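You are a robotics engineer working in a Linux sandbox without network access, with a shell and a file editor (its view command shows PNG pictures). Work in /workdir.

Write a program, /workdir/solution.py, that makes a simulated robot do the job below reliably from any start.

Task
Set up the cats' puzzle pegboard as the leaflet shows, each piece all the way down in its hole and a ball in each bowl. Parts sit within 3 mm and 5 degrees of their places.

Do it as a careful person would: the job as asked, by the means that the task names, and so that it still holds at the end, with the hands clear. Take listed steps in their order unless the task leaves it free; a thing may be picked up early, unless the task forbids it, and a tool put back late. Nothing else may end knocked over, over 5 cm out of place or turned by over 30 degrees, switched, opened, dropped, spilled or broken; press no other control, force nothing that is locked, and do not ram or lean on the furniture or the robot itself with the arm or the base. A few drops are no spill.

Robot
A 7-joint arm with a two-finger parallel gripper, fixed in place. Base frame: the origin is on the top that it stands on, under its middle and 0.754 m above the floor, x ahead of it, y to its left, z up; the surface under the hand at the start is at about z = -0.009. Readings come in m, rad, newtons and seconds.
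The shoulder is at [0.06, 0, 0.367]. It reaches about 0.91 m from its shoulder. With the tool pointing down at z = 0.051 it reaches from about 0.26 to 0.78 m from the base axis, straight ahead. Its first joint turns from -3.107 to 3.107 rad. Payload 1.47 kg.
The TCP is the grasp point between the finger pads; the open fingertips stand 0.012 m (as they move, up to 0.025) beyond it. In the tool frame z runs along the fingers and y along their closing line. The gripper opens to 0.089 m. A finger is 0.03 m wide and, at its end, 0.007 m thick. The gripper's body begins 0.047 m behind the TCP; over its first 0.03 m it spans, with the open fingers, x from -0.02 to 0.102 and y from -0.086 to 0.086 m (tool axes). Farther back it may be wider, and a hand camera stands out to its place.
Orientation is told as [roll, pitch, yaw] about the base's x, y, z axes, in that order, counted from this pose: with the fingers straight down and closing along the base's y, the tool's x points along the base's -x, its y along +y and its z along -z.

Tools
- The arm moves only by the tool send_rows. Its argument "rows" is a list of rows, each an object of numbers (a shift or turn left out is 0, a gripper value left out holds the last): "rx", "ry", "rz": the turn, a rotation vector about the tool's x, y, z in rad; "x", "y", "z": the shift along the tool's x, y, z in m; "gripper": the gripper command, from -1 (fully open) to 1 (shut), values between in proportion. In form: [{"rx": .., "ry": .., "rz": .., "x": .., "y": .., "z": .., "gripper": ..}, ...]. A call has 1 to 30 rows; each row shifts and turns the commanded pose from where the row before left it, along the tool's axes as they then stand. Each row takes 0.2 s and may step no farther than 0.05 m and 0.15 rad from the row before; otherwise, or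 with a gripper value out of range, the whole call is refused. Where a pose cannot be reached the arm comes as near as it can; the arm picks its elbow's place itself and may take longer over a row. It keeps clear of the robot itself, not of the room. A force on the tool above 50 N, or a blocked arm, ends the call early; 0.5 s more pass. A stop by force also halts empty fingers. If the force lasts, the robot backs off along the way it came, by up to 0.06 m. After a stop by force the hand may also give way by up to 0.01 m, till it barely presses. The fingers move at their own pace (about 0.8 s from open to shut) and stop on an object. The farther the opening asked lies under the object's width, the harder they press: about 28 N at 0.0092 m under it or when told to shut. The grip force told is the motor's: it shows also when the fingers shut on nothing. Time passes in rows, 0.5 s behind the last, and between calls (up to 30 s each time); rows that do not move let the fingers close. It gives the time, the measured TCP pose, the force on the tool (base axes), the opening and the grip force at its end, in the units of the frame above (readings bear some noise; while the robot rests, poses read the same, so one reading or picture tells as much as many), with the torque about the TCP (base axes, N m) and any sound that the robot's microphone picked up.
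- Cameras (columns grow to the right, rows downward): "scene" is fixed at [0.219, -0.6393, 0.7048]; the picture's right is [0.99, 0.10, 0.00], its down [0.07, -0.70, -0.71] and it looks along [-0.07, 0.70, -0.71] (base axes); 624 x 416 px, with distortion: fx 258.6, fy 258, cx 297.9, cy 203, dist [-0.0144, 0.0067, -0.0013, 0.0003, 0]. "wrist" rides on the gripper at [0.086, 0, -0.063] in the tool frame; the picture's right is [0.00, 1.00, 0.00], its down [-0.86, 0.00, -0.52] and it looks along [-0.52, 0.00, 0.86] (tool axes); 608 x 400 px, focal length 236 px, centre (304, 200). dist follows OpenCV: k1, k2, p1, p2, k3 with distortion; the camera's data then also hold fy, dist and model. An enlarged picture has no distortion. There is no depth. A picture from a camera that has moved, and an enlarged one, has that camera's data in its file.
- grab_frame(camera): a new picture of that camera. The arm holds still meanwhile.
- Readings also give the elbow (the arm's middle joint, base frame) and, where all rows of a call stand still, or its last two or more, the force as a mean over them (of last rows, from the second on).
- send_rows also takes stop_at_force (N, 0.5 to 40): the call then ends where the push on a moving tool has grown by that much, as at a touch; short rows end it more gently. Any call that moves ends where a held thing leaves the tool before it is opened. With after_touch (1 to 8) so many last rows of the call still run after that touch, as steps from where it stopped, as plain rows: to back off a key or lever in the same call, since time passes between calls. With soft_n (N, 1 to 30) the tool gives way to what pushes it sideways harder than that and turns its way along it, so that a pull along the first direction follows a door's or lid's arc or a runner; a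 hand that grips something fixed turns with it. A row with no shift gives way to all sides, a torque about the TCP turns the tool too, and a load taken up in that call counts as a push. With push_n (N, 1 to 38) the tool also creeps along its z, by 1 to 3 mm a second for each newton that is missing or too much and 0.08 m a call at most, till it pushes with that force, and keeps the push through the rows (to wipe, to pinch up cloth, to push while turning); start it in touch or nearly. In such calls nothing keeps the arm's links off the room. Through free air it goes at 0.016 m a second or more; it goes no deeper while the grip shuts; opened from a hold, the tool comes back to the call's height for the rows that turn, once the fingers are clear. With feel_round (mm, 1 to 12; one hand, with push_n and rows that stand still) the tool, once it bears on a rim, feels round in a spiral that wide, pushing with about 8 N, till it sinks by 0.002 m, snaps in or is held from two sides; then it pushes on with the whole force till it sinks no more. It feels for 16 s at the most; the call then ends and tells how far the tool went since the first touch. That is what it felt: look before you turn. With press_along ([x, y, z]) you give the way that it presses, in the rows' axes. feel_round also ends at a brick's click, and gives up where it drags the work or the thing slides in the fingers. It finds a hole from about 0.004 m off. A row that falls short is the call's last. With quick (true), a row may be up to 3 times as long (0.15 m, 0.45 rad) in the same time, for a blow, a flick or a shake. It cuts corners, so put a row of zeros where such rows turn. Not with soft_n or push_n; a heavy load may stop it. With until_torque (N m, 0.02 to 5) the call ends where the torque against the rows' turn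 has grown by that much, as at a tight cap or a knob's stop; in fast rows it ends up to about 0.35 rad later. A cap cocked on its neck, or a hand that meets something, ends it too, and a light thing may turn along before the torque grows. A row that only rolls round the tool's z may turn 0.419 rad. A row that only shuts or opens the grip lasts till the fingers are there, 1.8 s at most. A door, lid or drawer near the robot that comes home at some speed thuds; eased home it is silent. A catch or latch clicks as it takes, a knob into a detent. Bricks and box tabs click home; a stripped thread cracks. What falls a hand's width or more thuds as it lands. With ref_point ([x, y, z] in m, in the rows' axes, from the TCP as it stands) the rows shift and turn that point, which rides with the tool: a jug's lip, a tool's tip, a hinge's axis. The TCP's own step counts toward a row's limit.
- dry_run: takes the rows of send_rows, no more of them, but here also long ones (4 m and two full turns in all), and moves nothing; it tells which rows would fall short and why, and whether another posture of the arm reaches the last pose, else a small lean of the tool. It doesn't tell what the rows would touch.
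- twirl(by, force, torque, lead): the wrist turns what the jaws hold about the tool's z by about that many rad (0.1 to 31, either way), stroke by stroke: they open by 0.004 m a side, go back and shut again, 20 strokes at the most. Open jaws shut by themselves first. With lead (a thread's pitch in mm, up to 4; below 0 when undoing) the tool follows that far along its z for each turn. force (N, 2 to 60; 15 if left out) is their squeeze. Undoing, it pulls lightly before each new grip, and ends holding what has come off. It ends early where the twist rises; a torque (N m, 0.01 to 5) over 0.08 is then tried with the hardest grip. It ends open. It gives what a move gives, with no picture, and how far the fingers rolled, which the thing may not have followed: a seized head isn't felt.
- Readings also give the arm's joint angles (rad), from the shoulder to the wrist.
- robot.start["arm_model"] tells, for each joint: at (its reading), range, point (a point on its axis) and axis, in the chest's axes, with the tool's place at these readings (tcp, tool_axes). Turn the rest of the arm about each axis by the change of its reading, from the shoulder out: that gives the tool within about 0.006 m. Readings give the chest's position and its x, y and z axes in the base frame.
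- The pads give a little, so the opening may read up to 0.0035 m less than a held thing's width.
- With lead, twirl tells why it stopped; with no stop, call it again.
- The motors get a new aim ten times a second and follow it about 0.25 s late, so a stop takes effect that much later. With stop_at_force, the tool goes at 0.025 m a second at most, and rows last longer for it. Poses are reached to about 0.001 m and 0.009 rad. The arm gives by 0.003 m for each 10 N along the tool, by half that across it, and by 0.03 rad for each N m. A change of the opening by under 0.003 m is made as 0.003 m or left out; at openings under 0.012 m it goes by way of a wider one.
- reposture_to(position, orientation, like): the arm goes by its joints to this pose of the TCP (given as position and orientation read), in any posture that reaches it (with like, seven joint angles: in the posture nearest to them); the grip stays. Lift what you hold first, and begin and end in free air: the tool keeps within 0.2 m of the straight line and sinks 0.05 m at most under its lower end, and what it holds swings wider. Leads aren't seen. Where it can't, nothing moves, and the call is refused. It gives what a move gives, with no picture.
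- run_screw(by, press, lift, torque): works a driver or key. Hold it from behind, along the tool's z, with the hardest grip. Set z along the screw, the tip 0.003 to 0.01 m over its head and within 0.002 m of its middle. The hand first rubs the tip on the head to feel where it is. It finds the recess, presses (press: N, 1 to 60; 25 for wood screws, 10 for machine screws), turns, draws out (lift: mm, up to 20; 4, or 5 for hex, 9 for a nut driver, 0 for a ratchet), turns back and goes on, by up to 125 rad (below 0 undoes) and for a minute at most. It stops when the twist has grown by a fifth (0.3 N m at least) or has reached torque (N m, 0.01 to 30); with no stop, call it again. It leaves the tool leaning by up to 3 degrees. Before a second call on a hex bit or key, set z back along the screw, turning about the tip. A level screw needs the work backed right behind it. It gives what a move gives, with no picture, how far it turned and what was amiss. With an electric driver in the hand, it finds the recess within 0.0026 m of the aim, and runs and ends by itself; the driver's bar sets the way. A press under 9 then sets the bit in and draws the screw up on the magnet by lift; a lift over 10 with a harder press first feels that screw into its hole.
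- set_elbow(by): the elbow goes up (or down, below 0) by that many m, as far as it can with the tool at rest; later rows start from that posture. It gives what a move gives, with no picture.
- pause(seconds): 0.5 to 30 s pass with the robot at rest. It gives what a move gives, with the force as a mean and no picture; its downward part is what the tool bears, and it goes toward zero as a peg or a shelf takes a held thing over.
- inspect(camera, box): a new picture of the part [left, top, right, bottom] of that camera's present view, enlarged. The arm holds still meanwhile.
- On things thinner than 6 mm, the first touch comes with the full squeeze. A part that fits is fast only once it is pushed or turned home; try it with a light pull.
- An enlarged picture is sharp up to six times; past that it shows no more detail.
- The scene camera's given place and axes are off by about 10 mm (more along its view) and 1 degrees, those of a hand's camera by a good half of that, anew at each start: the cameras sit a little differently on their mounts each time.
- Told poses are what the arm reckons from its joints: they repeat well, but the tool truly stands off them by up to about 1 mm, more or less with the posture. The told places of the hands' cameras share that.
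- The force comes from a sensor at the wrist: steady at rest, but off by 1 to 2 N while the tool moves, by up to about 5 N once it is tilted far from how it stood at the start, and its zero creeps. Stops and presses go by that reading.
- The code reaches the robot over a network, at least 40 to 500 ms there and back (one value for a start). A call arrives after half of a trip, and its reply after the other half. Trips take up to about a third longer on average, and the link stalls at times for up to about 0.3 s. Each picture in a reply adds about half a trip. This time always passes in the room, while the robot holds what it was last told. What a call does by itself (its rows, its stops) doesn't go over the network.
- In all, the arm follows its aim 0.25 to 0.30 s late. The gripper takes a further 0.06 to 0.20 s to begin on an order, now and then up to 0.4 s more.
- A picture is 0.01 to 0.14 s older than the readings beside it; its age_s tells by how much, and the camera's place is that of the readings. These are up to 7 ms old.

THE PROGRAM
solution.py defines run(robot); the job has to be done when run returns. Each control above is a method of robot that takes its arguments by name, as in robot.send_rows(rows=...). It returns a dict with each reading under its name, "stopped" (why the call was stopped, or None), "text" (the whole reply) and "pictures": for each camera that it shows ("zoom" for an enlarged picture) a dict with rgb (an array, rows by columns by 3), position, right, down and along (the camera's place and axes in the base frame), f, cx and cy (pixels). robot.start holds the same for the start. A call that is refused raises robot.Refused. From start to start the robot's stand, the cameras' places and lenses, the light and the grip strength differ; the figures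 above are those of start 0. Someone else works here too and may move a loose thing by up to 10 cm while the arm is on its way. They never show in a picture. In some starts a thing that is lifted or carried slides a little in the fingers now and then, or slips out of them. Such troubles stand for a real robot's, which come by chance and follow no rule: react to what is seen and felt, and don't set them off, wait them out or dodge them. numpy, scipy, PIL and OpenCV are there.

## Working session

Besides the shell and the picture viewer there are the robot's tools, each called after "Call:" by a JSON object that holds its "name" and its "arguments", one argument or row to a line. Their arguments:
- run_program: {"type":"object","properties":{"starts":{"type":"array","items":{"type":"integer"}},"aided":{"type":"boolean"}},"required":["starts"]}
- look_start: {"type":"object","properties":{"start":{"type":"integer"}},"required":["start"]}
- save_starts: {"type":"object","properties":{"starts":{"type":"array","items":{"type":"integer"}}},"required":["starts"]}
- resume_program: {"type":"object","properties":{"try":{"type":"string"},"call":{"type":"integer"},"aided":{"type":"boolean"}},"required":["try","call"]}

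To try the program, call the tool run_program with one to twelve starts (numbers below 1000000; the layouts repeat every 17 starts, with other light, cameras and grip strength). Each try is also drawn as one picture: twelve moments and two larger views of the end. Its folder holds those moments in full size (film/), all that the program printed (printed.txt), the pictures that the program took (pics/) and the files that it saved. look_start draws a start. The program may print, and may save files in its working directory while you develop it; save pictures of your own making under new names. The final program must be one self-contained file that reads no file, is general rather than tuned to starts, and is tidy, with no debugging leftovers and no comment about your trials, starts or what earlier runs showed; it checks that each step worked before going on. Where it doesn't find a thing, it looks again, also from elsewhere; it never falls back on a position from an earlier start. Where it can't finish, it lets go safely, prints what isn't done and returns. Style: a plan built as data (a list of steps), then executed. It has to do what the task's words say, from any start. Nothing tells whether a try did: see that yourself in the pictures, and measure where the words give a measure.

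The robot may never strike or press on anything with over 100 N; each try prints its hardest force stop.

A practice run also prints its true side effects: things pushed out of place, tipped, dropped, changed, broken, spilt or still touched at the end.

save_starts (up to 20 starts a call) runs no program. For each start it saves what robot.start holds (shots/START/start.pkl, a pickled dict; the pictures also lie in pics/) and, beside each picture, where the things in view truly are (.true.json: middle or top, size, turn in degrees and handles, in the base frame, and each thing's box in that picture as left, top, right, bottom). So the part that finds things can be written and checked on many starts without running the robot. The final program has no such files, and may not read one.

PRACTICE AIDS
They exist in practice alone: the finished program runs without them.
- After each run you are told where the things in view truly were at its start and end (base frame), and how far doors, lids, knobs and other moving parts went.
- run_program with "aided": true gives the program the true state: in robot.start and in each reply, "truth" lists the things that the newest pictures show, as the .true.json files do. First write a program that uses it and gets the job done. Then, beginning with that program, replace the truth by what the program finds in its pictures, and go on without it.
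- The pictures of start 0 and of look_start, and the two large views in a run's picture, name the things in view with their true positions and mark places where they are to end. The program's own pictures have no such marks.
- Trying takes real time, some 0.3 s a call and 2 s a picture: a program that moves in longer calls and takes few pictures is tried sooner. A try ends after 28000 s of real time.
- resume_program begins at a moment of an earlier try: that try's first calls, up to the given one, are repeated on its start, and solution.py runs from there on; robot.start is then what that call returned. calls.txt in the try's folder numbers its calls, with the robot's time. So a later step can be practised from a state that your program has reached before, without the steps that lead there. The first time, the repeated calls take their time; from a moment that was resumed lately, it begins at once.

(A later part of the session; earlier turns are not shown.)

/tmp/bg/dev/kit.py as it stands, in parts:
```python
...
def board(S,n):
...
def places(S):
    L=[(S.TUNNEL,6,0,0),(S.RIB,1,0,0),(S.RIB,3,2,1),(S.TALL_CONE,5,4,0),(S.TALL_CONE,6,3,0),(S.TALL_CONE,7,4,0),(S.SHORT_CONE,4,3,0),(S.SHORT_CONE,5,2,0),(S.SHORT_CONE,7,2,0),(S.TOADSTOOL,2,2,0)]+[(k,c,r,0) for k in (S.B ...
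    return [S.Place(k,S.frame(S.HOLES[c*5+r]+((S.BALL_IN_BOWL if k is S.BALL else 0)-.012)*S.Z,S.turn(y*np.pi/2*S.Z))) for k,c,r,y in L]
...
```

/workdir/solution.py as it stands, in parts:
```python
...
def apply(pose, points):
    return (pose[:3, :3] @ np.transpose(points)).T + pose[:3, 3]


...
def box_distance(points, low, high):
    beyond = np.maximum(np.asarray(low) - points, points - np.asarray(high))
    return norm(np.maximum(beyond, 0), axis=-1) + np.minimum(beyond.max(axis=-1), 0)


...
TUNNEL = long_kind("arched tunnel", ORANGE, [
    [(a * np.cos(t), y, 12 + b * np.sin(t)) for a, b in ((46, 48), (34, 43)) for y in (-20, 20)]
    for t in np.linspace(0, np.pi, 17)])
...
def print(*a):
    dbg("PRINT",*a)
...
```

```bash
cd /workdir && cat src/60_job.py
```

```text
# ---------------------------------------------------------------- looking around

SURE = 0.7


def slanting(target, spin, slant):
    """A line of sight that comes down on a point at a slant, from beyond it if the spin is zero."""
    return turn((bearing_of(target) + spin) * Z) @ turn(slant * Y) @ -Z


class Lookout:
    """Moves the hand through free air and keeps the world up to date from its camera."""

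    def __init__(self, robot):
        self.robot = robot
        self.arm = Arm(robot)
        self.world = self.white = self.plan_view = None
        self.correction = np.zeros(6)
        self.stock = Counter()
        self.last_seen = []
        self.search_slants = itertools.cycle([0 * X, 0.4 * X, -0.4 * Y, -0.4 * X])

    def view(self):
        picture = self.robot.grab_frame(camera="wrist")["pictures"]["wrist"]
        return View(picture, self.correction, self.arm.pose, self.arm.gap, self.white)

    def zoom(self, view, pixels, border=25):
        """An enlarged picture of the part of the present view that holds these pixels."""
        size = np.array(view.shape[::-1])
        low, high = np.clip((pixels.min(axis=0) - border, pixels.max(axis=0) + border), 0, size)
        extent = size * max(((high - low) / size).max(), 0.2)
        corner = np.clip((low + high - extent) / 2, 0, size - extent)
        reply = self.robot.inspect(camera="wrist", box=np.r_[corner, corner + extent].round().astype(int).tolist())
        return View(reply["pictures"]["zoom"], self.correction, self.arm.pose, self.arm.gap, self.white)

    def travel(self, pose, load=()):
        """Takes the hand, with the piece that it may hold, to a pose by a free way; tells whether it got there."""
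        points = np.vstack([self.arm.hand]
                           + [apply(inverse(self.arm.pose) @ piece.pose, piece.kind.points) for piece in load])
        for way in itertools.islice(routes(self.world, self.arm.goal, pose, points, load), 4):
            if self.arm.can_follow(way):
                return self.arm.follow(way, *(LADEN_PACE if load else ()))
        return False

    def rise(self, bearing):
        """Brings the hand high above the table, with the elbow up and the wrist untwisted."""
        heading, radius, height = polar(self.arm.goal)[:3]
        shift = turn(heading * Z) @ (np.clip(radius, 0.3, 0.5) - radius, 0, max(0.40 - height, 0))
        self.arm.follow([shifted(self.arm.goal, shift)])
        return self.arm.pose[2, 3] > 0.34 and any(self.arm.unwind(from_polar(bearing, r, 0.38)) for r in (0.33, 0.40, 0.47))

    def look(self, target, distance, direction=-Z, spin=0.0):
        """A picture of a point from about this distance and direction, or None where the arm gets none."""
        for count, pose in enumerate(itertools.islice(viewpoints(self.world, target, distance, direction, spin), 12)):
            if count == 5 or count == 0 and self.arm.is_wound_up:
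                self.rise(bearing_of(target))
            if self.travel(pose):
                self.arm.open_to(FULL_OPENING)
                return self.view()
        dbg("no view", target, distance)  #DBG
        return None

    def locate_board(self):
        """Finds the board with the hand camera, beginning where the scene camera shows it."""
        hint, _ = find_board(View(self.robot.start["pictures"]["scene"]), ROUGH_LEVEL)
        targets = [from_polar(bearing, radius, ROUGH_LEVEL) for radius in (0.3, 0.5) for bearing in (0, -0.8, 0.8, -1.6, 1.6)]
        for target in targets if hint is None else [hint] + targets:
            self.world = World(frame(target[:3, 3]))
            self.rise(bearing_of(target[:3, 3]))
            for spin in (0.0, 0.7, -0.7):
                view = self.look(self.world.board[:3, 3], 0.38, spin=spin)
                board, holes = (None, 0) if view is None else find_board(view, ROUGH_LEVEL)
                if board is None:
                    break
                self.world.board = board
                if holes > len(HOLES) - ROWS:
                    self.white = board_colour(view, board) / CREAM
                    return
        raise Setback("the pegboard was not found")

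    def read_leaflet(self):
        """Looks round the board for the leaflet; gives the places that its plan view shows."""
        for side, (slant, spin) in itertools.product((0, 1.6, -1.6, np.pi), ((0.75, 0), (0.6, 0.8), (0.6, -0.8), (1.0, 0.3))):
            outward = self.world.board[:3, :3] @ turn(side * Z) @ Y
            view = self.look(self.world.board[:3, 3] + 0.27 * outward + 0.06 * Z, 0.42, unit(slant * outward - Z), spin)
            for pixel in [] if view is None else printed_spots(view, self.world.board):
                near = self.zoom(view, pixel[None], (110, 72))
                for rough in largest_drawings(near)[:2]:
                    close = self.zoom(view, view.project(near.on_level(rough, self.world.mat)), 17)
                    for corners in board_drawings(close):
                        places = read_drawing(close, corners)
                        if places:
                            self.plan_view = close, corners
                            self.world.leaflet = drawing_pose(close, corners, self.correction)
                            dbg("leaflet", len(places), round(sum(norm(p.pose - 1) * (i + 1) for i, p in enumerate(places)), 3))  #DBG
                            self.stock = Counter(place.kind for place in places)
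                            return places
        raise Setback("the leaflet could not be read")

    def survey(self):
        """Calibrates the hand camera on the board's holes, and notes the pieces and the collars in which they stand."""
        world = self.world
        views = []
        for distance, spin, slant in ((0.26, -0.8, 0.3), (0.24, -1.9, 0.45), (0.2, -1.5, 0),
                                      (0.2, 0, 0.45), (0.2, 1.5, 0), (0.24, 1.9, 0.45)):
            view = self.look(world.board[:3, 3], distance, slanting(world.board[:3, 3], spin, slant), spin)
            if view is not None:
                views.append(view)
                world.board, self.correction = calibrate(views, world.board, self.correction)
        if len(views) < 3:
            raise Setback("the pegboard could not be seen from enough sides")
        beside = [view for side in (-1, 1) if (view := self.look(apply(world.board, 0.27 * side * X), 0.28))]
        world.board, self.correction = calibrate(views + beside, world.board, self.correction)
        world.leaflet = drawing_pose(*self.plan_view, self.correction)
        for view in beside:
            self.take_in(view)
        self.search()
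        world.collars = [Piece(COLLAR, piece.pose @ frame(x * X)) for piece in world.pieces for x in piece.kind.pegs
                         if piece.is_upright and abs(piece.pose[2, 3] - world.mat) < MM]

    def missing(self):
        return self.stock - Counter(piece.kind for piece in self.world.pieces)

    def forget(self, piece):
        dbg("forget", piece.kind.name, piece.middle.round(3))  #DBG
        self.world.pieces.remove(piece)
        self.last_seen.append(piece.middle * (1, 1, 0) + self.world.mat * Z)

    def take_in(self, view):
        """Forgets the pieces that a picture shows to be gone, and notes the missing ones that stand on the mat."""
        world = self.world
        for piece in list(world.pieces):
            if unit(view.pose[:3, 3] - piece.middle)[2] > 0.6:
                coloured, shown = cover(view, piece.kind, piece.pose, world.without(piece).solids())
                if shown > 0.7 and coloured < 0.3:
                    self.forget(piece)
        for kind in sorted(self.missing().elements(), key=KINDS.index):
            evidence, patches = unexplained(view, kind, world)
            poses = (standing_piece(view, kind, world, evidence, pixel) for pixel in patches[:5])
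            for pose in itertools.islice((pose for pose in poses if pose is not None), 1):
                world.pieces.append(Piece(kind, pose))
                if world.collars: dbg("found", kind.name, False, versus_truth(kind, pose))  #DBG

    def close_up(self, view, kind, point):
        return self.zoom(view, view.project(point[None]), 1.7 * kind.size * view.scale_at(point))

    def leads(self, view):
        """Close pictures of whatever may be a missing piece, with its likely poses and its kind, the best first."""
        leads = []
        for kind in self.missing():
            for pixel in unexplained(view, kind, self.world)[1][:4]:
                close = self.close_up(view, kind, view.on_level(pixel, self.world.mat + 0.03)[0])
                if fits := likely_poses(close, kind, self.world):
                    leads.append((close, fits, kind))
        return sorted(leads, key=lambda lead: -score_of(lead[1][0]))

    def follow_up(self, close, fits, kind):
        """Looks at a lead from three more sides, and notes the piece if at least two pictures agree on it."""
        closes, middle = [close], apply(fits[0][1], kind.middle)
        for spin in (-1.7, 0, 1.7):
            if view := self.look(middle, 0.2, slanting(middle, spin, 0.55), spin):
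                closes.append(self.close_up(view, kind, middle))
                fits = fits + likely_poses(closes[-1], kind, self.world)
        qualities, pose = max((joint_fit(closes, kind, pose, self.world) for _, pose in fits), key=lambda fit: sum(fit[0]))
        dbg("found", kind.name, np.round(qualities, 2), versus_truth(kind, pose))  #DBG
        if min(qualities[:2]) > SURE:
            self.world.pieces.append(Piece(kind, self.world.at_rest(kind, pose, middle + Z)))

    def search(self):
        """Looks where a piece was last seen, over the board and all round it, until none is missing."""
        near = apply(self.world.board, [(0.27, 0, 0), (0, 0, 0), (-0.27, 0, 0)])
        far = apply(self.world.board, box((0.42, 0, -0.42), (-0.24, 0.14), [0]))
        start = self.last_seen[-1] if self.last_seen else self.arm.pose[:3, 3]
        spots = self.last_seen + [spot for ring in (near, far) for spot in sorted(ring, key=lambda spot: norm(spot - start))]
        self.last_seen = []
        direction = turn(next(self.search_slants)) @ -Z if self.missing() else None
        for spot in spots:
            if self.missing() and (view := self.look(spot, 0.26, direction)):
                self.take_in(view)
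                for close, fits, kind in self.leads(view):
                    if self.missing()[kind] and self.world.is_vacant(apply(fits[0][1], kind.middle), kind):
                        self.follow_up(close, fits, kind)

    def review(self):
        """Looks over the whole board. If it has been moved, so have the pieces on it."""
        world = self.world
        if view := self.look(world.board[:3, 3], 0.3):
            board = board_anew(view, world.board)
            if board is not world.board: dbg("board moved", ((board - world.board)[:3, 3] / MM).round(1), round(apart(board, world.board)[1], 3))  #DBG
            for piece in filter(world.is_on_board, world.pieces):
                piece.pose = board @ inverse(world.board) @ piece.pose
            world.board = board
            self.take_in(view)

    def measure(self, piece):
        """Refits a resting piece in a close picture, or forgets it if it is not there; gives the wide picture."""
        view = self.view()
        close = self.zoom(view, view.project(apply(piece.pose, piece.kind.corners)))
        world = self.world.without(piece)
        pose = refit([close], piece.kind, piece.pose, world)
        sure = quality(close, piece.kind, pose, world.solids())
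        pose = world.at_rest(piece.kind, pose, close.pose[:3, 3])
        dbg("measure", piece.kind.name, round(sure, 2), ((pose - piece.pose)[:3, 3] / MM).round(1), round(apart(pose, piece.pose)[1], 3), "h", round(LAST[0] / MM, 1), versus_truth(piece.kind, pose))  #DBG
        if sure > SURE:
            piece.pose = pose
        else:
            self.forget(piece)
        self.take_in(view)
        return view


# ---------------------------------------------------------------- handling the pieces

POISE = 0.003


class Handler:
    """Takes a piece to a seat. While it holds one, `held` is the piece's pose in the tool frame."""

    def __init__(self, lookout):
        self.lookout, self.arm = lookout, lookout.arm
        self.piece = self.width = self.held = None
        self.failed = []

    @property
    def world(self):
        return self.lookout.world

    @property
    def grasp(self):
        return Grasp(inverse(self.held), self.width, 0)

    @property
    def is_holding(self):
        return self.piece is not None and self.arm.gap > max(self.width - 0.009, 0.003)

    def choose(self, kind, moves):
        """The first of a planner's moves that the arm confirms it can make, or None.

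        At first it avoids what has failed before, and wants room to spare towards the robot's body.
        If the best move will not do, it starts afresh from an easy posture.
        """
        for patience, afresh, avoided, spare in ((1, False, self.failed, 0.005), (4, True, self.failed, 0.005), (60, False, [], 0)):
            if afresh or self.arm.is_wound_up:
                self.lookout.rise(bearing_of(self.world.board[:3, 3]))
            planner = Planner(self.world, kind, avoided)
            for transfer in itertools.islice(moves(planner), patience):
                pick, drop = transfer.pick, transfer.drop
                there = next(routes(self.world, self.arm.goal, pick.above, hand_points(round(pick.opening / MM))), None)
                across = carrying_way(self.world, transfer)
                ending = [shifted(drop.tool, -spare * outward_of(drop.tool)), drop.above]
                if there and across and self.arm.can_follow(there + [pick.tool] + across + ending, drop.opening):
                    dbg("transfer", kind.name, "cost", np.round([transfer.grasp.cost, pick.cost, drop.cost], 2), "pick", polar(pick.tool).round(2), "drop", polar(drop.tool).round(2))  #DBG
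                    return transfer
                dbg("refused", there is None, across is None, polar(pick.tool).round(2), polar(drop.tool).round(3))  #DBG
                planner.refuse(drop if there and self.arm.can_follow(there + [pick.tool], pick.opening) else pick)
        return None

    def pick(self, transfer):
        """Looks at the piece once more, feels its way down around it and grips it."""
        piece, stand, expected = transfer.piece, transfer.pick, transfer.piece.pose
        self.arm.open_to(min(self.arm.gap, stand.opening))
        if not self.lookout.travel(stand.above):
            raise Setback("the hand did not get above it")
        self.arm.open_to(stand.opening)
        self.lookout.measure(piece)
        distance, angle = apart(piece.pose, expected)
        if piece not in self.world.pieces or distance > 0.005 or angle > 0.1:
            raise Setback("it is not where it was seen")
        tool = piece.pose @ inverse(expected) @ stand.tool
        if not self.arm.follow([shifted(stand.above, (tool - stand.tool)[:3, 3]), tool], step=0.005, stop_at_force=7):
            self.arm.follow([stand.above], step=0.008)
            raise Setback("the fingers met something on their way to it")
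        self.arm.settle(tool)
        self.arm.grip(transfer.grasp.width - 0.012)
        dbg("gripped", self.arm.gap, round(transfer.grasp.width, 4), self.arm.reading["finger_force"], self.arm.force, (apply(inverse(self.arm.pose), tool[:3, 3]) / MM).round(1))  #DBG
        off = inverse(self.arm.pose) @ tool
        self.piece, self.width = piece, transfer.grasp.width
        self.held = frame(off[:3, 3] * (1, 0, 1), turn(turn_vector(off[:3, :3]) * Y)) @ inverse(transfer.grasp.tool)
        self.check_hold()

    def lift(self, stand):
        lifted = shifted(self.arm.goal, (stand.hover - stand.tool)[:3, 3])
        if not any(self.move([lifted], step=0.004, stop_at_force=15) for _ in range(3)):
            raise Setback("it does not come free")

    def check_hold(self):
        self.piece.pose = self.arm.pose @ self.held
        if not self.is_holding:
            raise Setback("it is not in the fingers")

    def move(self, poses, **options):
        """Moves with the piece; tells whether the last pose was reached."""
        reached = self.arm.follow(poses, **options)
        self.check_hold()
        return reached

    def sight(self, seat):
        """Measures the piece in the fingers and the holes around it; gives the seat as seen from here."""
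        kind, expected = self.piece.kind, self.piece.pose
        view = self.lookout.view()
        close = self.lookout.zoom(view, view.project(apply(expected, kind.corners)))
        pose = held_piece(close, kind, expected, self.world.without(self.piece).solids())
        self.held = inverse(self.arm.pose) @ pose
        self.check_hold()
        on_board = inverse(self.world.board) @ seat
        return board_as_seen(view, self.world.board) @ on_board if BOARD.distance(on_board[None, :3, 3]) < 0.06 else seat

    def aim(self, seat):
        """The tool pose that puts the held piece on its seat with the least turning."""
        kind, now = self.piece.kind, self.piece.pose
        if kind.is_long:
            rotation = min(alike_poses(kind, seat), key=lambda pose: apart(pose, now)[1])[:3, :3]
        else:
            rotation = turn(turn_between(now[:3, 2], seat[:3, 2]) * bool(kind.pegs)) @ now[:3, :3]
        tool = release_pose(kind, frame(seat[:3, 3], rotation), self.grasp) @ self.grasp.tool
        if tool[2, 2] > -np.cos(MOST_LEAN + 0.1) or self.world.room(tool, self.arm.hand, [self.piece]) < 0:
            raise Setback("it has slid too far in the fingers")
        return tool

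    def is_in(self, seat):
        """Whether the peg is so far down its hole that the piece drops home when it is let go."""
        x, y, height = (self.piece.pose - seat)[:3, 3]
        short = release_pose(self.piece.kind, frame(), self.grasp)[2, 3]
        dbg("   at", np.round([x, y, height, short], 4) / MM, self.arm.force)  #DBG
        return height < np.clip(short + 0.002, 0.005, 0.009) and np.hypot(x, y) < 0.008 and self.piece.pose[2, 2] > 0.995

    def press(self, tool, up=Z):
        """Goes down to just below the level of a tool pose, or until it touches."""
        depth = (self.arm.pose - tool)[:3, 3] @ up + MM
        self.move([shifted(self.arm.goal, -depth * up)], step=0.0015, stop_at_force=5)

    def work_in(self, seat, seen, scope):
        """Feels round for the hole and rights a piece that has entered it at a lean; gives the seat as seen last."""
        for _ in range(2):
            if not self.is_in(seen):
                self.arm.feel_down(scope)
                self.check_hold()
                seen = self.sight(seat)
            tilt, pivot = turn_between(self.piece.pose[:3, 2], Z), frame(apply(self.piece.pose, 0.003 * Z))
            if norm(tilt) < 0.06 or pivot[2, 3] > seen[2, 3] + PEG_LENGTH + MM:
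                break
            self.arm.turn_in(pivot @ frame(rotation=turn(tilt)) @ inverse(pivot) @ self.arm.goal)
            self.check_hold()
            dbg("turned in", round(norm(tilt), 3))  #DBG
        return seen

    def insert(self, seat):
        """Eases the peg down, works it in where it meets the rim, and begins again if it is not seen to be in."""
        seen = self.sight(seat)
        for scope in (0.002, 0.004, 0.004):
            home, lean = self.aim(seen), entry_lean(self.piece.kind, seen)
            poised = lean @ shifted(home, (seen[2, 3] + PEG_LENGTH + POISE - (home @ self.held)[2, 3]) * Z)
            self.move([poised], step=0.005, stop_at_force=6)
            self.arm.settle(poised, self.held[:3, 3])
            self.press(lean @ home, lean[:3, 2])
            seen = self.work_in(seat, seen, scope)
            if self.is_in(seen):
                return
            self.move([shifted(poised, POISE * Z)], step=0.004, stop_at_force=12)
        raise Setback("its peg did not find the hole")

    def lay_down(self, seat):
        """Lowers a piece that goes into no hole until it rests, or as far as the fingers allow."""
        home = self.aim(self.sight(seat))
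        self.move([shifted(home, LIFT * Z)], step=0.005, stop_at_force=5)
        self.arm.settle(shifted(home, LIFT * Z))
        self.press(home)
        if apart(self.arm.pose, home)[0] > 0.006:
            raise Setback("it did not get all the way down")

    def other_drops(self, seats):
        """Seats and stands that suit the present hold: at the given seats or else in spare sockets."""
        kind = self.piece.kind
        planner = Planner(self.world, kind)
        for goal in [Piece(kind, seat) for seat in seats] + spare_sockets(self.world.without(self.piece), kind):
            for stand in itertools.islice(iter(lambda: planner.drop(goal, self.grasp, self.piece), None), 2):
                self.arm.raise_elbow()
                dbg("other drop", goal.middle.round(3), polar(stand.tool).round(2))  #DBG
                yield goal.pose, stand
                planner.refuse(stand)

    def deliver(self, transfer):
        """Takes the gripped piece to its seat or, failing that, back again or to wherever it can stand."""
        drops = itertools.chain([(transfer.seat, transfer.drop)], self.other_drops([transfer.seat, self.piece.pose]))
        self.lift(transfer.pick)
        for seat, stand in itertools.islice(drops, 8):
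            try:
                arrived = self.lookout.travel(stand.hover, [self.piece])
                self.check_hold()
                if arrived:
                    (self.insert if self.piece.kind.pegs and seat[2, 2] > 0.99 else self.lay_down)(seat)
                    self.piece.pose = seat
                    return self.let_go(stand.opening)
            except Setback as e:  #DBG
                dbg("setback", e)  #DBG
                if not self.is_holding: raise  #DBG
            except Setback:
                if not self.is_holding:
                    raise
        raise Setback("it could not be put in")

    def let_go(self, opening):
        """Opens the fingers and draws the hand away, if need be after a turn about their closing line."""
        piece, self.piece = self.piece, None
        self.arm.grip(opening)
        for twist in (0, 0, 0, 0.12, -0.12, 0.25, -0.25, 0):
            start = self.arm.goal @ frame(rotation=turn(twist * Y))
            above = way_out(self.world, start, self.arm.hand, [piece])
            way = [start] * bool(twist) + [start @ frame(-0.07 * Z) if above is None else above]
            if twist and not (self.world.room(start, self.arm.hand, [piece]) > 0 and self.arm.can_follow(way)):
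                continue
            if self.arm.follow(way, step=0.012):
                return

    def give_up(self):
        """Lowers whatever the fingers still hold until it rests, and lets go."""
        if self.is_holding:
            height = apply(self.arm.pose, self.arm.hand)[:, 2].min() - self.world.mat
            self.arm.follow([shifted(self.arm.goal, -height * Z)], step=0.002, stop_at_force=4)
        if self.piece is not None:
            self.lookout.forget(self.piece)
            self.let_go(self.width + 0.008)

    def bring(self, transfer):
        """Makes a transfer and looks where the piece has come to rest."""
        piece = transfer.piece
        try:
            self.pick(transfer)
            self.deliver(transfer)
        except Setback:
            piece.failures += 1
            self.failed.append(transfer)
            self.give_up()
            raise
        seen = board_as_seen(self.lookout.measure(piece), self.world.board)
        if self.world.is_on_board(piece):
            measured, piece.pose = piece.pose, self.world.board @ inverse(seen) @ piece.pose
            dbg("rests", ((piece.pose - transfer.seat)[:3, 3] / MM).round(1), "board", ((measured - piece.pose)[:3, 3] / MM).round(1))  #DBG
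            if apart(measured, piece.pose)[0] > 0.003:
                self.lookout.review()


# ---------------------------------------------------------------- the job

MOST_MOVES = 14


@dataclass
class Step:
    title: str
    places: list


def build_plan(places):
    """The leaflet's steps in their order, each with the places that it fills."""
    stages = [("tunnel and ribs", (TUNNEL, RIB)), ("cones", (TALL_CONE, SHORT_CONE)),
              ("toadstool and bowls", (TOADSTOOL, BOWL)), ("balls", (BALL,))]
    return [Step(title, [place for kind in kinds for place in places if place.kind is kind]) for title, kinds in stages]


class Job:
    def __init__(self, robot):
        self.lookout = Lookout(robot)
        self.handler = Handler(self.lookout)
        self.places, self.due = [], []

    @property
    def world(self):
        return self.lookout.world

    def prepare(self):
        self.lookout.locate_board()
        self.places = self.lookout.read_leaflet()
        self.lookout.survey()

    def occupant(self, place):
        """The piece that sits in a place, or None."""
        for piece in self.world.pieces:
            off = inverse(self.world.board @ place.pose) @ piece.pose
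            if piece.kind is place.kind is BALL and norm(off[:3, 3]) < 0.012:
                return piece
            if (piece.kind is place.kind and norm(off[:3, 3]) < 0.0025 and piece.is_upright
                    and (not piece.kind.is_long or abs(off[0, 0]) > 0.998)):
                return piece
        return None

    def unfilled(self, places):
        return [place for place in places if not self.occupant(place)]

    def transfers(self, place):
        """Transfers (or None) that fill a place, lead towards that, or take a piece out of the way. Strays go first."""
        seat, placed = self.world.board @ place.pose, [self.occupant(other) for other in self.due]
        loose = [piece for piece in self.world.pieces if piece.kind is place.kind and piece not in placed]
        strays = [piece for piece in loose if not piece.is_upright or self.world.ground_under(piece.middle) != self.world.mat]
        for pieces in filter(None, (strays, [piece for piece in loose if piece not in strays])):
            yield self.handler.choose(place.kind, lambda planner: planner.moves(pieces, seat))
            can_pick = any(map(Planner(self.world, place.kind).can_pick, pieces))
            spots = np.array([piece.middle for piece in pieces] + [seat[:3, 3]])
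            for other in in_the_way(self.world, [Piece(place.kind, seat)] if can_pick else pieces):
                if not other.holds(seat[:3, 3]):
                    yield self.handler.choose(other.kind, lambda planner: planner.moves_aside(other, spots))

    def fill(self, place):
        """Moves pieces until the right one is seen to sit in a place, or nothing more can be done for it."""
        self.handler.failed.clear()
        for _ in range(MOST_MOVES):
            self.lookout.search()
            transfer = None if self.occupant(place) else next(filter(None, self.transfers(place)), None)
            if transfer is None:
                return
            try:
                self.handler.bring(transfer)
            except Setback as setback:
                print(f"The {transfer.piece.kind.name}: {setback}.")
                self.lookout.review()

    def carry_out(self, step):
        """Fills a step's places, then looks over the board and makes good what is amiss so far."""
        self.due += step.places
        for _ in range(3):
            for place in self.unfilled(self.due):
                self.fill(place)
            self.lookout.review()
            if not self.unfilled(self.due):
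                return
        raise Setback(f"the step '{step.title}' could not be finished")


def run(robot):
    job = Job(robot)
    try:
        job.prepare()
        for step in build_plan(job.places):
            job.carry_out(step)
    except (Setback, robot.Refused, ValueError, cv2.error) as reason:
        dbg('STOP', _tb.format_exc())  #DBG
        job.handler.give_up()
        print(f"Stopped: {reason}. Not done: {'; '.join(map(str, job.unfilled(job.places))) or 'everything'}.")
    else:
        print(f"All {len(job.places)} pieces sit where the leaflet shows them.")
```

```bash
cd /workdir && cat dev/kit.py dev/simplan.py dev/check.py; cat src/20_arm.py
```

```text
def kit(S):
    return [(S.RIB,.28,.1),(S.RIB,-.28,.1),(S.TUNNEL,.28,.035)]+[(S.TALL_CONE,x,-.037) for x in(.22,.28,.34)]+[(S.SHORT_CONE,x,-.1) for x in(.22,.28,.34)]+[(S.BOWL,-.228,.03),(S.BOWL,-.304,-.015),(S.BOWL,-.38,.03),(S.TOADSTOOL,-.225,-.045)]+[(S.BALL,x,-.105) for x in(-.255,-.317,-.379)]
def leaflet(S,board): return board@S.frame((.1261,.2543,.039),S.turn(1.0675*S.X))
import json,glob,numpy as np
def board(S,n):
    T=[t for f in glob.glob(f'/workdir/shots/{n}/**/*.true.json',recursive=True) for t in (lambda j:j if isinstance(j,list) else j['things'])(json.load(open(f)))]
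    T=list({str(t['centre']):t for t in T}.values()); A=[];B=[]
    for k in S.KINDS:
        m=[x+1j*y for kk,x,y in kit(S) if kk is k]; o=[t for t in T if t['name']==k.name]
        if len(m)==len(o): A.append(np.mean(m)); B.append(np.mean([t['centre'][0]+1j*t['centre'][1] for t in o]))
    z=[t['foot_top_z'][0] for t in T if 'cone' in t['name'] or 'bowl' in t['name']][0]
    A=np.array(A);B=np.array(B); a=np.angle(np.sum((B-B.mean())*np.conj(A-A.mean()))); c=B.mean()-A.mean()*np.exp(1j*a)
    return S.frame((c.real,c.imag,z+.016),S.turn(a*S.Z))
def places(S):
    L=[(S.TUNNEL,6,0,0),(S.RIB,1,0,0),(S.RIB,3,2,1),(S.TALL_CONE,5,4,0),(S.TALL_CONE,6,3,0),(S.TALL_CONE,7,4,0),(S.SHORT_CONE,4,3,0),(S.SHORT_CONE,5,2,0),(S.SHORT_CONE,7,2,0),(S.TOADSTOOL,2,2,0)]+[(k,c,r,0) for k in (S.BOWL,S.BALL) for c,r in ((0,2),(0,4),(2,4))]
    return [S.Place(k,S.frame(S.HOLES[c*5+r]+((S.BALL_IN_BOWL if k is S.BALL else 0)-.012)*S.Z,S.turn(y*np.pi/2*S.Z))) for k,c,r,y in L]
def world(S,n):
    b=board(S,n); w=S.World(b,leaflet(S,b))
    for k,x,y in kit(S):
        p=S.Piece(k,b@S.frame((x,y,-.016 if k is not S.BALL else 0.0005))); w.pieces.append(p)
        w.collars+=[S.Piece(S.COLLAR,p.pose@S.frame(u*S.X)) for u in k.pegs]
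    return w
import os; os.environ['OPENBLAS_NUM_THREADS']='1'
import sys,time,itertools; sys.path[:0]=['.','dev']
import solution as S, kit, numpy as np
def first(w,kind,moves,here):
    pl=S.Planner(w,kind); nr=0
    for tr in itertools.islice(moves(pl),60):
        there=next(S.routes(w,here,tr.pick.above,S.hand_points(round(tr.pick.opening*1e3))),None)
        if there and S.carrying_way(w,tr): return tr,nr
        pl.refuse(tr.drop if there else tr.pick); nr+=1
    return None,nr
if __name__=='__main__':
  t=time.time(); print([len(S.grasps(k)) for k in S.KINDS],time.time()-t)
  for n in map(int,sys.argv[1:]):
    w=kit.world(S,n); loose=list(w.pieces); here=S.from_polar(0,.35,.25); out=''; T=time.time()
    for pl in kit.places(S):
        t=time.time(); seat=w.board@pl.pose
        tr,nr=first(w,pl.kind,lambda p:p.moves([p for p in loose if p.kind is pl.kind],seat),here)
        if nr: out+=f" refused{nr}"
        if tr: here=tr.drop.above
        if tr is None: out+=f' {pl.kind.name[:3]}:NONE({time.time()-t:.0f}s)'; continue
        lean=np.degrees(np.arccos(-tr.pick.tool[2,2]*.999999))
        if tr.seat is not seat: out+=' VIA'
        if tr.cost>.5: out+=f' {pl.kind.name[:3]}:{tr.grasp.cost:.1f}+{tr.pick.cost:.1f}+{tr.drop.cost:.1f}@{lean:.0f}({time.time()-t:.0f}s)'
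        loose.remove(tr.piece); tr.piece.pose=seat
    print(n,f'{time.time()-T:.0f}s',out,flush=True)
"""check.py RUNPREFIX : end state of aided tries against the leaflet"""
import sys,glob,pickle,re,numpy as np
sys.path[:0]=['.','dev']
import solution as S, kit
def fit(T):
    A=[];B=[]
    for k in S.KINDS:
        m=[x+1j*y for kk,x,y in kit.kit(S) if kk is k]; o=[c for n,c in T if n==k.name]
        if len(m)==len(o): A.append(np.mean(m)); B.append(np.mean([c[0]+1j*c[1] for c in o]))
    A=np.array(A);B=np.array(B); a=np.angle(np.sum((B-B.mean())*np.conj(A-A.mean()))); c=B.mean()-A.mean()*np.exp(1j*a)
    return S.frame((c.real,c.imag,0),S.turn(a*S.Z)),np.degrees(a)
def judge(first,last):
    board,yaw=fit(first); bad=[]; worst=[0,0,0]
    for pl in kit.places(S):
        want=(board@pl.pose)[:3,3]; want[2]=np.median([c[2] for n,c in first if n==pl.kind.name])+(.019 if pl.kind is S.BALL else .0043)
        o=[(np.linalg.norm(np.array(c)-want),np.array(c)-want,y) for n,c,y in last if n==pl.kind.name]
        _,d,y=min(o,key=lambda t:t[0]) if o else (0,np.ones(3),0)
        dy=abs((y-yaw-np.degrees(np.arctan2(pl.pose[1,0],pl.pose[0,0]))+90)%180-90)*pl.kind.is_long
        e=[np.hypot(*d[:2])*1e3,abs(d[2])*1e3,dy]
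        if pl.kind is S.BALL: ok=e[0]<12 and e[1]<4
        else: ok=e[0]<3 and e[1]<1.3 and dy<5; worst=np.maximum(worst,e) if ok else worst
        if not ok: bad.append(f'{pl} {np.round(e,1)}')
    return ('OK ' if not bad else 'BAD')+f' worst xy/z/deg {np.round(worst,1)} '+'; '.join(bad[:3])
if __name__=='__main__':
  for run in sorted(glob.glob(f'runs/{sys.argv[1]}_*'),key=lambda r:int(r.split('start')[1])):
    start,calls=pickle.load(open(run+'/rec.pkl','rb')); log=open(run+'/log.txt').read()
    n0=int(re.search(r'\[(\d+)\] gripped',log)[1]); first=[]; last=[]
    for i,r in enumerate([start]+[c[2] for c in calls]):
        if isinstance(r,dict) and r.get('pictures') and r.get('truth'):
            for t in r['truth']:
                if i<n0 and all(n!=t['name'] or np.linalg.norm(np.subtract(c,t['centre']))>.01 for n,c in first): first.append((t['name'],t['centre']))
            last=[(t['name'],t['centre'],t.get('yaw',0)) for t in r['truth']]
    n=int(run.split('start')[1])
    print(n,f'L{n%17}',judge(first,last),'calls',len(calls),'setbacks',log.count('PRINT The'),'transfers',log.count('] transfer'),'short',log.count('] short'))
# ---------------------------------------------------------------- moving the arm

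LADEN_PACE = 0.025, 0.11


class Setback(Exception):
    """Something did not go as planned; the message says what."""


def grip_command(gap):
    return float(np.clip(1 - 2 * gap / FULL_OPENING, -1, 1))


class Arm:
    """Moves the tool through poses and keeps track of the pose that is commanded."""

    def __init__(self, robot):
        self.robot = robot
        self.reading = robot.start
        self.goal = self.pose

    @property
    def pose(self):
        rotation = Rotation.from_euler("xyz", self.reading["orientation"]).as_matrix()
        return frame(self.reading["position"], rotation @ POINTING_DOWN)

    @property
    def gap(self):
        return min(max(self.reading["finger_gap"], 0.0), FULL_OPENING)

    @property
    def hand(self):
        return hand_points(round(self.gap / MM))

    @property
    def force(self):
        return np.array(self.reading.get("mean force", self.reading["wrist_force"]))

    @property
    def is_wound_up(self):
        """Whether the shoulder's joints have drifted far against each other."""
        return abs(self.reading["joint angles"][2]) > 1.4

    def rows(self, poses, step, swing):
        """Rows that lead straight from pose to pose, each with the pose at its end."""
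        rows, here = [], self.goal
        for pose in poses:
            shift, twist = pose[:3, 3] - here[:3, 3], turn_vector(here[:3, :3].T @ pose[:3, :3])
            count = int(max(norm(shift) / step, norm(twist) / swing)) + 1
            for _ in range(count):
                change = np.r_[here[:3, :3].T @ shift, twist] / count
                here = nudged(here, change)
                rows.append((dict(zip(("x", "y", "z", "rx", "ry", "rz"), change.tolist())), here))
        return rows

    def can_follow(self, poses, gap=None):
        rows = [row for row, _ in self.rows(poses, 1.0, 1.0)]
        if len(rows) > 30:
            return self.can_follow(poses[::-2][::-1], gap)
        if gap is not None:
            rows[0]["gripper"] = grip_command(gap)
        try:
            text = self.robot.dry_run(rows=rows)["text"]
            if "fall short" in text: dbg("dry", len(rows), text)  #DBG
            return "fall short" not in text
        except self.robot.Refused as e:
            dbg("dry refused", e)  #DBG
            return False

    def follow(self, poses, step=0.04, swing=0.14, **options):
        """Goes through the poses; tells whether the last one was reached without a stop."""
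        rows = self.rows(poses, step, swing)
        for first in range(0, len(rows), 30):
            batch = rows[first:first + 30]
            self.reading = self.robot.send_rows(rows=[row for row, _ in batch], **options)
            self.goal = batch[-1][1]
            distance, angle = apart(self.goal, self.pose)
            if self.reading["stopped"] or distance > 0.002 or angle > 0.02:
                self.goal = self.pose
            if self.reading["stopped"] or distance > 0.005 or angle > 0.04:
                if "as much as" not in str(self.reading["stopped"]): dbg("short", round(distance * 1000, 1), round(angle, 3), self.reading["stopped"])  #DBG
                if "robot's body" in self.reading["text"]:
                    self.edge_out()
                return False
        return True

    def edge_out(self):
        """Moves a little away from the robot's body, close to which the arm will go no other way."""
        outward = shifted(self.goal, 0.004 * outward_of(self.goal))
        self.reading = self.robot.send_rows(rows=[row for row, _ in self.rows([outward], 0.002, 0.1)], stop_at_force=8)
        self.goal = self.pose

    def settle(self, pose, point=(0, 0, 0)):
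        """Trims the command until a point of the tool stands about where this pose puts it."""
        for _ in range(3):
            miss = apply(pose, point) - apply(self.pose, point)
            twist = turn_vector(pose[:3, :3] @ self.pose[:3, :3].T)
            twist *= norm(twist) > 0.011
            if norm(miss * (1, 1, 0.5)) < 0.0008 and not twist.any():
                break
            rotation = turn(0.8 * twist) @ self.goal[:3, :3]
            self.follow([frame(apply(self.goal, point) + 0.8 * miss - rotation @ point, rotation)], 0.005, stop_at_force=6)

    def bear_down(self, rows, **options):
        self.reading = self.robot.send_rows(rows=rows, press_along=(self.goal[:3, :3].T @ -Z).tolist(), **options)
        self.goal = self.pose

    def feel_down(self, scope):
        """Bears down lightly and feels round in a spiral so wide until the tool sinks."""
        self.bear_down([{"x": 0.0}] * 3, push_n=8, feel_round=round(scope / MM))

    def turn_in(self, pose):
        """Bears down lightly while the tool turns slowly to a pose."""
        self.bear_down([row for row, _ in self.rows([pose], 0.003, 0.016)][:30], push_n=6)

    def grip(self, gap):
        self.reading = self.robot.send_rows(rows=[{"gripper": grip_command(gap)}] + [{"x": 0.0}] * 3)

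    def open_to(self, gap):
        if abs(self.gap - gap) > 0.0015:
            self.grip(gap)

    def raise_elbow(self):
        try:
            self.reading = self.robot.set_elbow(by=0.2)
        except self.robot.Refused:
            return
        self.goal = self.pose

    def unwind(self, pose):
        """Goes by the joints to a pose in free air, with the elbow up and the wrist untwisted."""
        like = [float(bearing_of(pose[:3, 3])), -0.4, 0.0, 2.5, 0.0, 1.0, float(posture(pose)[2])]
        orientation = Rotation.from_matrix(pose[:3, :3] @ POINTING_DOWN).as_euler("xyz")
        try:
            self.reading = self.robot.reposture_to(position=pose[:3, 3].tolist(), orientation=orientation.tolist(), like=like)
        except self.robot.Refused as e:
            dbg("unwind refused", e)  #DBG
            return False
        arrived = apart(pose, self.pose)[0] < 0.005
        self.goal = pose if arrived else self.pose
        return arrived
```

Call:
{"name": "save_starts", "arguments": {
  "starts": [170,171,172,173,174,175,176,177,182,183,184,185,300,301,302,303,304,305,306,307]
}}

```text
shots/170: start.pkl, pics/000_scene.true.json, pics/000_wrist.true.json
shots/171: start.pkl, pics/000_scene.true.json, pics/000_wrist.true.json
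shots/172: start.pkl, pics/000_scene.true.json, pics/000_wrist.true.json
shots/173: start.pkl, pics/000_scene.true.json, pics/000_wrist.true.json
shots/174: start.pkl, pics/000_scene.true.json, pics/000_wrist.true.json
shots/175: start.pkl, pics/000_scene.true.json, pics/000_wrist.true.json
shots/176: start.pkl, pics/000_scene.true.json, pics/000_wrist.true.json
shots/177: start.pkl, pics/000_scene.true.json, pics/000_wrist.true.json
shots/182: start.pkl, pics/000_scene.true.json, pics/000_wrist.true.json
shots/183: start.pkl, pics/000_scene.true.json, pics/000_wrist.true.json
shots/184: start.pkl, pics/000_scene.true.json, pics/000_wrist.true.json
shots/185: start.pkl, pics/000_scene.true.json, pics/000_wrist.true.json
shots/300: start.pkl, pics/000_scene.true.json, pics/000_wrist.true.json
shots/301: start.pkl, pics/000_scene.true.json, pics/000_wrist.true.json
shots/302: start.pkl, pics/000_scene.true.json, pics/000_wrist.true.json
shots/303: start.pkl, pics/000_scene.true.json, pics/000_wrist.true.json
shots/304: start.pkl, pics/000_scene.true.json, pics/000_wrist.true.json
shots/305: start.pkl, pics/000_scene.true.json, pics/000_wrist.true.json
shots/306: start.pkl, pics/000_scene.true.json, pics/000_wrist.true.json
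shots/307: start.pkl, pics/000_scene.true.json, pics/000_wrist.true.json
```

```bash
cd /workdir && cat > dev/poses.py <<'E'
import sys,os; sys.path[:0]=['.','dev']
import solution as S, kit, numpy as np
R=[]
for n in sorted(map(int,os.listdir('shots'))):
    try: b=kit.board(S,n)
    except Exception as e: print(n,'?'); continue
    t=(b@kit.places(S)[0].pose); pts=S.apply(t,S.TUNNEL.points)
    R.append((round(np.arctan2(b[1,0],b[0,0]),2),n,n%17,b[:3,3].round(3),t[:2,3].round(3),round(1e3*S.box_distance(pts,S.PLATE_LOW,S.PLATE_HIGH).min(),1),round(1e3*S.box_distance(pts+.024*S.Z,S.PLATE_LOW,S.PLATE_HIGH).min(),1)))
for r in sorted(R,key=lambda r:(r[2],r[1])): print(*r[1:],r[0])
E
export OMP_NUM_THREADS=1 OPENBLAS_NUM_THREADS=1; python dev/poses.py
```

```text
0 0 [ 0.288 -0.091  0.015] [ 0.161 -0.112] 8.7 -6.9 -2.3
34 0 [ 0.288 -0.091  0.02 ] [ 0.161 -0.112] 4.5 -6.8 -2.3
51 0 [ 0.288 -0.091  0.015] [ 0.161 -0.112] 8.7 -6.8 -2.3
68 0 [ 0.288 -0.091  0.021] [ 0.161 -0.112] 3.5 -6.8 -2.3
85 0 [ 0.288 -0.091  0.019] [ 0.161 -0.112] 5.3 -6.8 -2.3
102 0 [ 0.288 -0.091  0.019] [ 0.161 -0.112] 5.3 -6.8 -2.3
170 0 [ 0.288 -0.091  0.02 ] [ 0.161 -0.112] 4.5 -6.8 -2.3
204 0 [ 0.288 -0.091  0.016] [ 0.161 -0.112] 7.8 -6.8 -2.3
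306 0 [ 0.288 -0.091  0.023] [ 0.161 -0.112] 1.5 -6.8 -2.3
1003 0 [ 0.288 -0.091  0.018] [ 0.161 -0.112] 6.1 -6.8 -2.3
500004 0 [ 0.288 -0.091  0.02 ] [ 0.161 -0.112] 4.5 -6.8 -2.3
1 1 [ 0.165 -0.483  0.017] [ 0.138 -0.358] 193.3 189.6 2.45
171 1 [ 0.292 -0.067  0.024] [ 0.167 -0.093] 3.9 -5.5 -2.26
205 1 [ 0.165 -0.483  0.021] [ 0.138 -0.358] 192.6 189.2 2.45
307 1 [ 0.165 -0.483  0.02 ] [ 0.138 -0.358] 192.8 189.3 2.45
2 2 [0.287 0.087 0.021] [ 0.201 -0.008] 42.7 41.0 -1.64
172 2 [0.287 0.087 0.017] [ 0.201 -0.008] 43.4 41.1 -1.64
206 2 [ 0.28  -0.013  0.017] [ 0.194 -0.107] 36.6 35.4 -1.64
3 3 [0.279 0.003 0.017] [ 0.198 -0.096] 41.5 40.9 -1.58
173 3 [0.279 0.003 0.021] [ 0.198 -0.096] 41.1 40.9 -1.58
207 3 [0.279 0.003 0.02 ] [ 0.198 -0.096] 41.2 40.9 -1.58
4 4 [ 0.472 -0.264  0.017] [ 0.379 -0.176] 205.6 201.9 3.05
174 4 [ 0.472 -0.264  0.018] [ 0.379 -0.176] 205.4 201.8 3.05
208 4 [0.275 0.019 0.024] [ 0.187 -0.073] 28.3 26.3 -1.66
5 5 [ 0.397 -0.308  0.021] [ 0.303 -0.221] 147.7 143.2 3.07
175 5 [ 0.28  -0.002  0.019] [ 0.193 -0.096] 35.5 33.9 -1.64
209 5 [ 0.28  -0.002  0.019] [ 0.193 -0.096] 35.5 33.9 -1.64
6 6 [ 0.24  -0.136  0.016] [ 0.118 -0.176] 23.3 8.6 -2.15
176 6 [ 0.24  -0.136  0.019] [ 0.118 -0.176] 21.1 7.9 -2.15
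210 6 [ 0.24  -0.136  0.015] [ 0.118 -0.176] 23.9 9.0 -2.15
7 7 [ 0.244 -0.15   0.018] [ 0.142 -0.227] 65.3 56.7 -1.82
177 7 [ 0.268 -0.053  0.021] [ 0.166 -0.13 ] 9.9 9.8 -1.82
211 7 [ 0.268 -0.053  0.024] [ 0.166 -0.13 ] 9.9 9.9 -1.82
8 8 [ 0.424 -0.319  0.018] [ 0.337 -0.225] 179.8 175.7 3.0
212 8 [ 0.424 -0.319  0.024] [ 0.337 -0.225] 178.4 175.0 3.0
9 9 [ 0.237 -0.147  0.024] [ 0.115 -0.186] 25.6 14.7 -2.16
213 9 [ 0.237 -0.147  0.023] [ 0.115 -0.186] 26.1 15.0 -2.16
10 10 [ 0.274 -0.071  0.016] [ 0.2   -0.176] 50.1 43.3 -1.51
214 10 [ 0.274 -0.071  0.023] [ 0.2   -0.176] 47.7 42.1 -1.5
11 11 [ 0.432 -0.309  0.02 ] [ 0.349 -0.212] 185.9 182.1 2.95
215 11 [ 0.275 -0.019  0.017] [ 0.177 -0.103] 19.5 15.6 -1.76
300 11 [ 0.432 -0.309  0.021] [ 0.349 -0.212] 185.6 182.0 2.95
12 12 [ 0.275 -0.013  0.019] [ 0.183 -0.103] 25.3 23.3 -1.69
182 12 [ 0.263 -0.112  0.023] [ 0.171 -0.202] 46.0 38.0 -1.69
216 12 [ 0.275 -0.013  0.018] [ 0.183 -0.103] 25.6 23.3 -1.69
301 12 [ 0.263 -0.112  0.022] [ 0.171 -0.202] 46.5 38.2 -1.69
13 13 [ 0.223 -0.441  0.016] [ 0.177 -0.322] 162.6 158.5 2.61
183 13 [ 0.223 -0.441  0.023] [ 0.177 -0.322] 161.2 157.7 2.61
200 13 [ 0.24  -0.122  0.02 ] [ 0.12  -0.169] 15.2 0.4 -2.1
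217 13 [ 0.223 -0.441  0.021] [ 0.177 -0.322] 161.5 157.9 2.61
302 13 [ 0.24  -0.122  0.015] [ 0.12  -0.169] 18.9 4.4 -2.1
14 14 [ 0.272 -0.045  0.017] [ 0.173 -0.126] 16.5 15.3 -1.78
184 14 [ 0.347 -0.356  0.022] [ 0.266 -0.256] 140.8 136.3 2.93
201 14 [ 0.347 -0.356  0.021] [ 0.266 -0.256] 141.0 136.5 2.93
218 14 [ 0.347 -0.356  0.018] [ 0.266 -0.256] 141.7 136.8 2.93
303 14 [ 0.347 -0.356  0.022] [ 0.266 -0.256] 140.8 136.3 2.93
15 15 [ 0.283 -0.131  0.018] [ 0.155 -0.133] 4.9 -1.3 -2.45
66 15 [0.514 0.061 0.023] [0.386 0.058] 205.3 202.3 -2.45
83 15 [ 0.283 -0.131  0.015] [ 0.155 -0.133] 7.9 -1.3 -2.45
100 15 [ 0.283 -0.131  0.022] [ 0.155 -0.133] 0.9 -1.3 -2.45
117 15 [0.514 0.061 0.023] [0.386 0.058] 205.3 202.3 -2.45
134 15 [0.514 0.061 0.023] [0.386 0.058] 205.3 202.3 -2.45
185 15 [ 0.461 -0.276  0.016] [ 0.369 -0.187] 197.7 193.7 3.05
202 15 [ 0.283 -0.131  0.018] [ 0.155 -0.133] 4.9 -1.3 -2.45
219 15 [ 0.283 -0.131  0.019] [ 0.155 -0.133] 3.9 -1.3 -2.45
304 15 [0.514 0.061 0.023] [0.386 0.058] 205.4 202.4 -2.45
1018 15 [0.284 0.008 0.02 ] [ 0.194 -0.084] 36.3 34.0 -1.67
500019 15 [ 0.283 -0.131  0.017] [ 0.155 -0.133] 5.9 -1.3 -2.45
16 16 [ 0.237 -0.457  0.021] [ 0.192 -0.337] 178.6 175.0 2.6
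203 16 [ 0.253 -0.106  0.024] [ 0.133 -0.151] 1.9 -7.1 -2.11
305 16 [ 0.253 -0.106  0.023] [ 0.133 -0.151] 2.8 -6.4 -2.11
```

Call:
{"name": "save_starts", "arguments": {
  "starts": [308,309,310,311,312,313,314,315,316,317,318,319,320,322,324,325,326,327,328,329]
}}

```text
shots/308: start.pkl, pics/000_scene.true.json, pics/000_wrist.true.json
shots/309: start.pkl, pics/000_scene.true.json, pics/000_wrist.true.json
shots/310: start.pkl, pics/000_scene.true.json, pics/000_wrist.true.json
shots/311: start.pkl, pics/000_scene.true.json, pics/000_wrist.true.json
shots/312: start.pkl, pics/000_scene.true.json, pics/000_wrist.true.json
shots/313: start.pkl, pics/000_scene.true.json, pics/000_wrist.true.json
shots/314: start.pkl, pics/000_scene.true.json, pics/000_wrist.true.json
shots/315: start.pkl, pics/000_scene.true.json, pics/000_wrist.true.json
shots/316: start.pkl, pics/000_scene.true.json, pics/000_wrist.true.json
shots/317: start.pkl, pics/000_scene.true.json, pics/000_wrist.true.json
shots/318: start.pkl, pics/000_scene.true.json, pics/000_wrist.true.json
shots/319: start.pkl, pics/000_scene.true.json, pics/000_wrist.true.json
shots/320: start.pkl, pics/000_scene.true.json, pics/000_wrist.true.json
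shots/322: start.pkl, pics/000_scene.true.json, pics/000_wrist.true.json
shots/324: start.pkl, pics/000_scene.true.json, pics/000_wrist.true.json
shots/325: start.pkl, pics/000_scene.true.json, pics/000_wrist.true.json
shots/326: start.pkl, pics/000_scene.true.json, pics/000_wrist.true.json
shots/327: start.pkl, pics/000_scene.true.json, pics/000_wrist.true.json
shots/328: start.pkl, pics/000_scene.true.json, pics/000_wrist.true.json
shots/329: start.pkl, pics/000_scene.true.json, pics/000_wrist.true.json
```

Call:
{"name": "save_starts", "arguments": {
  "starts": [330,331,332,333,334,335,336,337,339,341,342,343,344,345,346,347,348,349,350,351]
}}

```text
shots/330: start.pkl, pics/000_scene.true.json, pics/000_wrist.true.json
shots/331: start.pkl, pics/000_scene.true.json, pics/000_wrist.true.json
shots/332: start.pkl, pics/000_scene.true.json, pics/000_wrist.true.json
shots/333: start.pkl, pics/000_scene.true.json, pics/000_wrist.true.json
shots/334: start.pkl, pics/000_scene.true.json, pics/000_wrist.true.json
shots/335: start.pkl, pics/000_scene.true.json, pics/000_wrist.true.json
shots/336: start.pkl, pics/000_scene.true.json, pics/000_wrist.true.json
shots/337: start.pkl, pics/000_scene.true.json, pics/000_wrist.true.json
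shots/339: start.pkl, pics/000_scene.true.json, pics/000_wrist.true.json
shots/341: start.pkl, pics/000_scene.true.json, pics/000_wrist.true.json
shots/342: start.pkl, pics/000_scene.true.json, pics/000_wrist.true.json
shots/343: start.pkl, pics/000_scene.true.json, pics/000_wrist.true.json
shots/344: start.pkl, pics/000_scene.true.json, pics/000_wrist.true.json
shots/345: start.pkl, pics/000_scene.true.json, pics/000_wrist.true.json
shots/346: start.pkl, pics/000_scene.true.json, pics/000_wrist.true.json
shots/347: start.pkl, pics/000_scene.true.json, pics/000_wrist.true.json
shots/348: start.pkl, pics/000_scene.true.json, pics/000_wrist.true.json
shots/349: start.pkl, pics/000_scene.true.json, pics/000_wrist.true.json
shots/350: start.pkl, pics/000_scene.true.json, pics/000_wrist.true.json
shots/351: start.pkl, pics/000_scene.true.json, pics/000_wrist.true.json
```

Call:
{"name": "save_starts", "arguments": {
  "starts": [352,353,354,356,358,359,360,361,362,363,364,365,366,367,368,369,370,371,373,375]
}}

```text
shots/352: start.pkl, pics/000_scene.true.json, pics/000_wrist.true.json
shots/353: start.pkl, pics/000_scene.true.json, pics/000_wrist.true.json
shots/354: start.pkl, pics/000_scene.true.json, pics/000_wrist.true.json
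shots/356: start.pkl, pics/000_scene.true.json, pics/000_wrist.true.json
shots/358: start.pkl, pics/000_scene.true.json, pics/000_wrist.true.json
shots/359: start.pkl, pics/000_scene.true.json, pics/000_wrist.true.json
shots/360: start.pkl, pics/000_scene.true.json, pics/000_wrist.true.json
shots/361: start.pkl, pics/000_scene.true.json, pics/000_wrist.true.json
shots/362: start.pkl, pics/000_scene.true.json, pics/000_wrist.true.json
shots/363: start.pkl, pics/000_scene.true.json, pics/000_wrist.true.json
shots/364: start.pkl, pics/000_scene.true.json, pics/000_wrist.true.json
shots/365: start.pkl, pics/000_scene.true.json, pics/000_wrist.true.json
shots/366: start.pkl, pics/000_scene.true.json, pics/000_wrist.true.json
shots/367: start.pkl, pics/000_scene.true.json, pics/000_wrist.true.json
shots/368: start.pkl, pics/000_scene.true.json, pics/000_wrist.true.json
shots/369: start.pkl, pics/000_scene.true.json, pics/000_wrist.true.json
shots/370: start.pkl, pics/000_scene.true.json, pics/000_wrist.true.json
shots/371: start.pkl, pics/000_scene.true.json, pics/000_wrist.true.json
shots/373: start.pkl, pics/000_scene.true.json, pics/000_wrist.true.json
shots/375: start.pkl, pics/000_scene.true.json, pics/000_wrist.true.json
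```

Call:
{"name": "save_starts", "arguments": {
  "starts": [376,377,378,379,380,381,382,383,384,385,386,387,388,390,392,393,394,395,396,397]
}}

```text
shots/376: start.pkl, pics/000_scene.true.json, pics/000_wrist.true.json
shots/377: start.pkl, pics/000_scene.true.json, pics/000_wrist.true.json
shots/378: start.pkl, pics/000_scene.true.json, pics/000_wrist.true.json
shots/379: start.pkl, pics/000_scene.true.json, pics/000_wrist.true.json
shots/380: start.pkl, pics/000_scene.true.json, pics/000_wrist.true.json
shots/381: start.pkl, pics/000_scene.true.json, pics/000_wrist.true.json
shots/382: start.pkl, pics/000_scene.true.json, pics/000_wrist.true.json
shots/383: start.pkl, pics/000_scene.true.json, pics/000_wrist.true.json
shots/384: start.pkl, pics/000_scene.true.json, pics/000_wrist.true.json
shots/385: start.pkl, pics/000_scene.true.json, pics/000_wrist.true.json
shots/386: start.pkl, pics/000_scene.true.json, pics/000_wrist.true.json
shots/387: start.pkl, pics/000_scene.true.json, pics/000_wrist.true.json
shots/388: start.pkl, pics/000_scene.true.json, pics/000_wrist.true.json
shots/390: start.pkl, pics/000_scene.true.json, pics/000_wrist.true.json
shots/392: start.pkl, pics/000_scene.true.json, pics/000_wrist.true.json
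shots/393: start.pkl, pics/000_scene.true.json, pics/000_wrist.true.json
shots/394: start.pkl, pics/000_scene.true.json, pics/000_wrist.true.json
shots/395: start.pkl, pics/000_scene.true.json, pics/000_wrist.true.json
shots/396: start.pkl, pics/000_scene.true.json, pics/000_wrist.true.json
shots/397: start.pkl, pics/000_scene.true.json, pics/000_wrist.true.json
```

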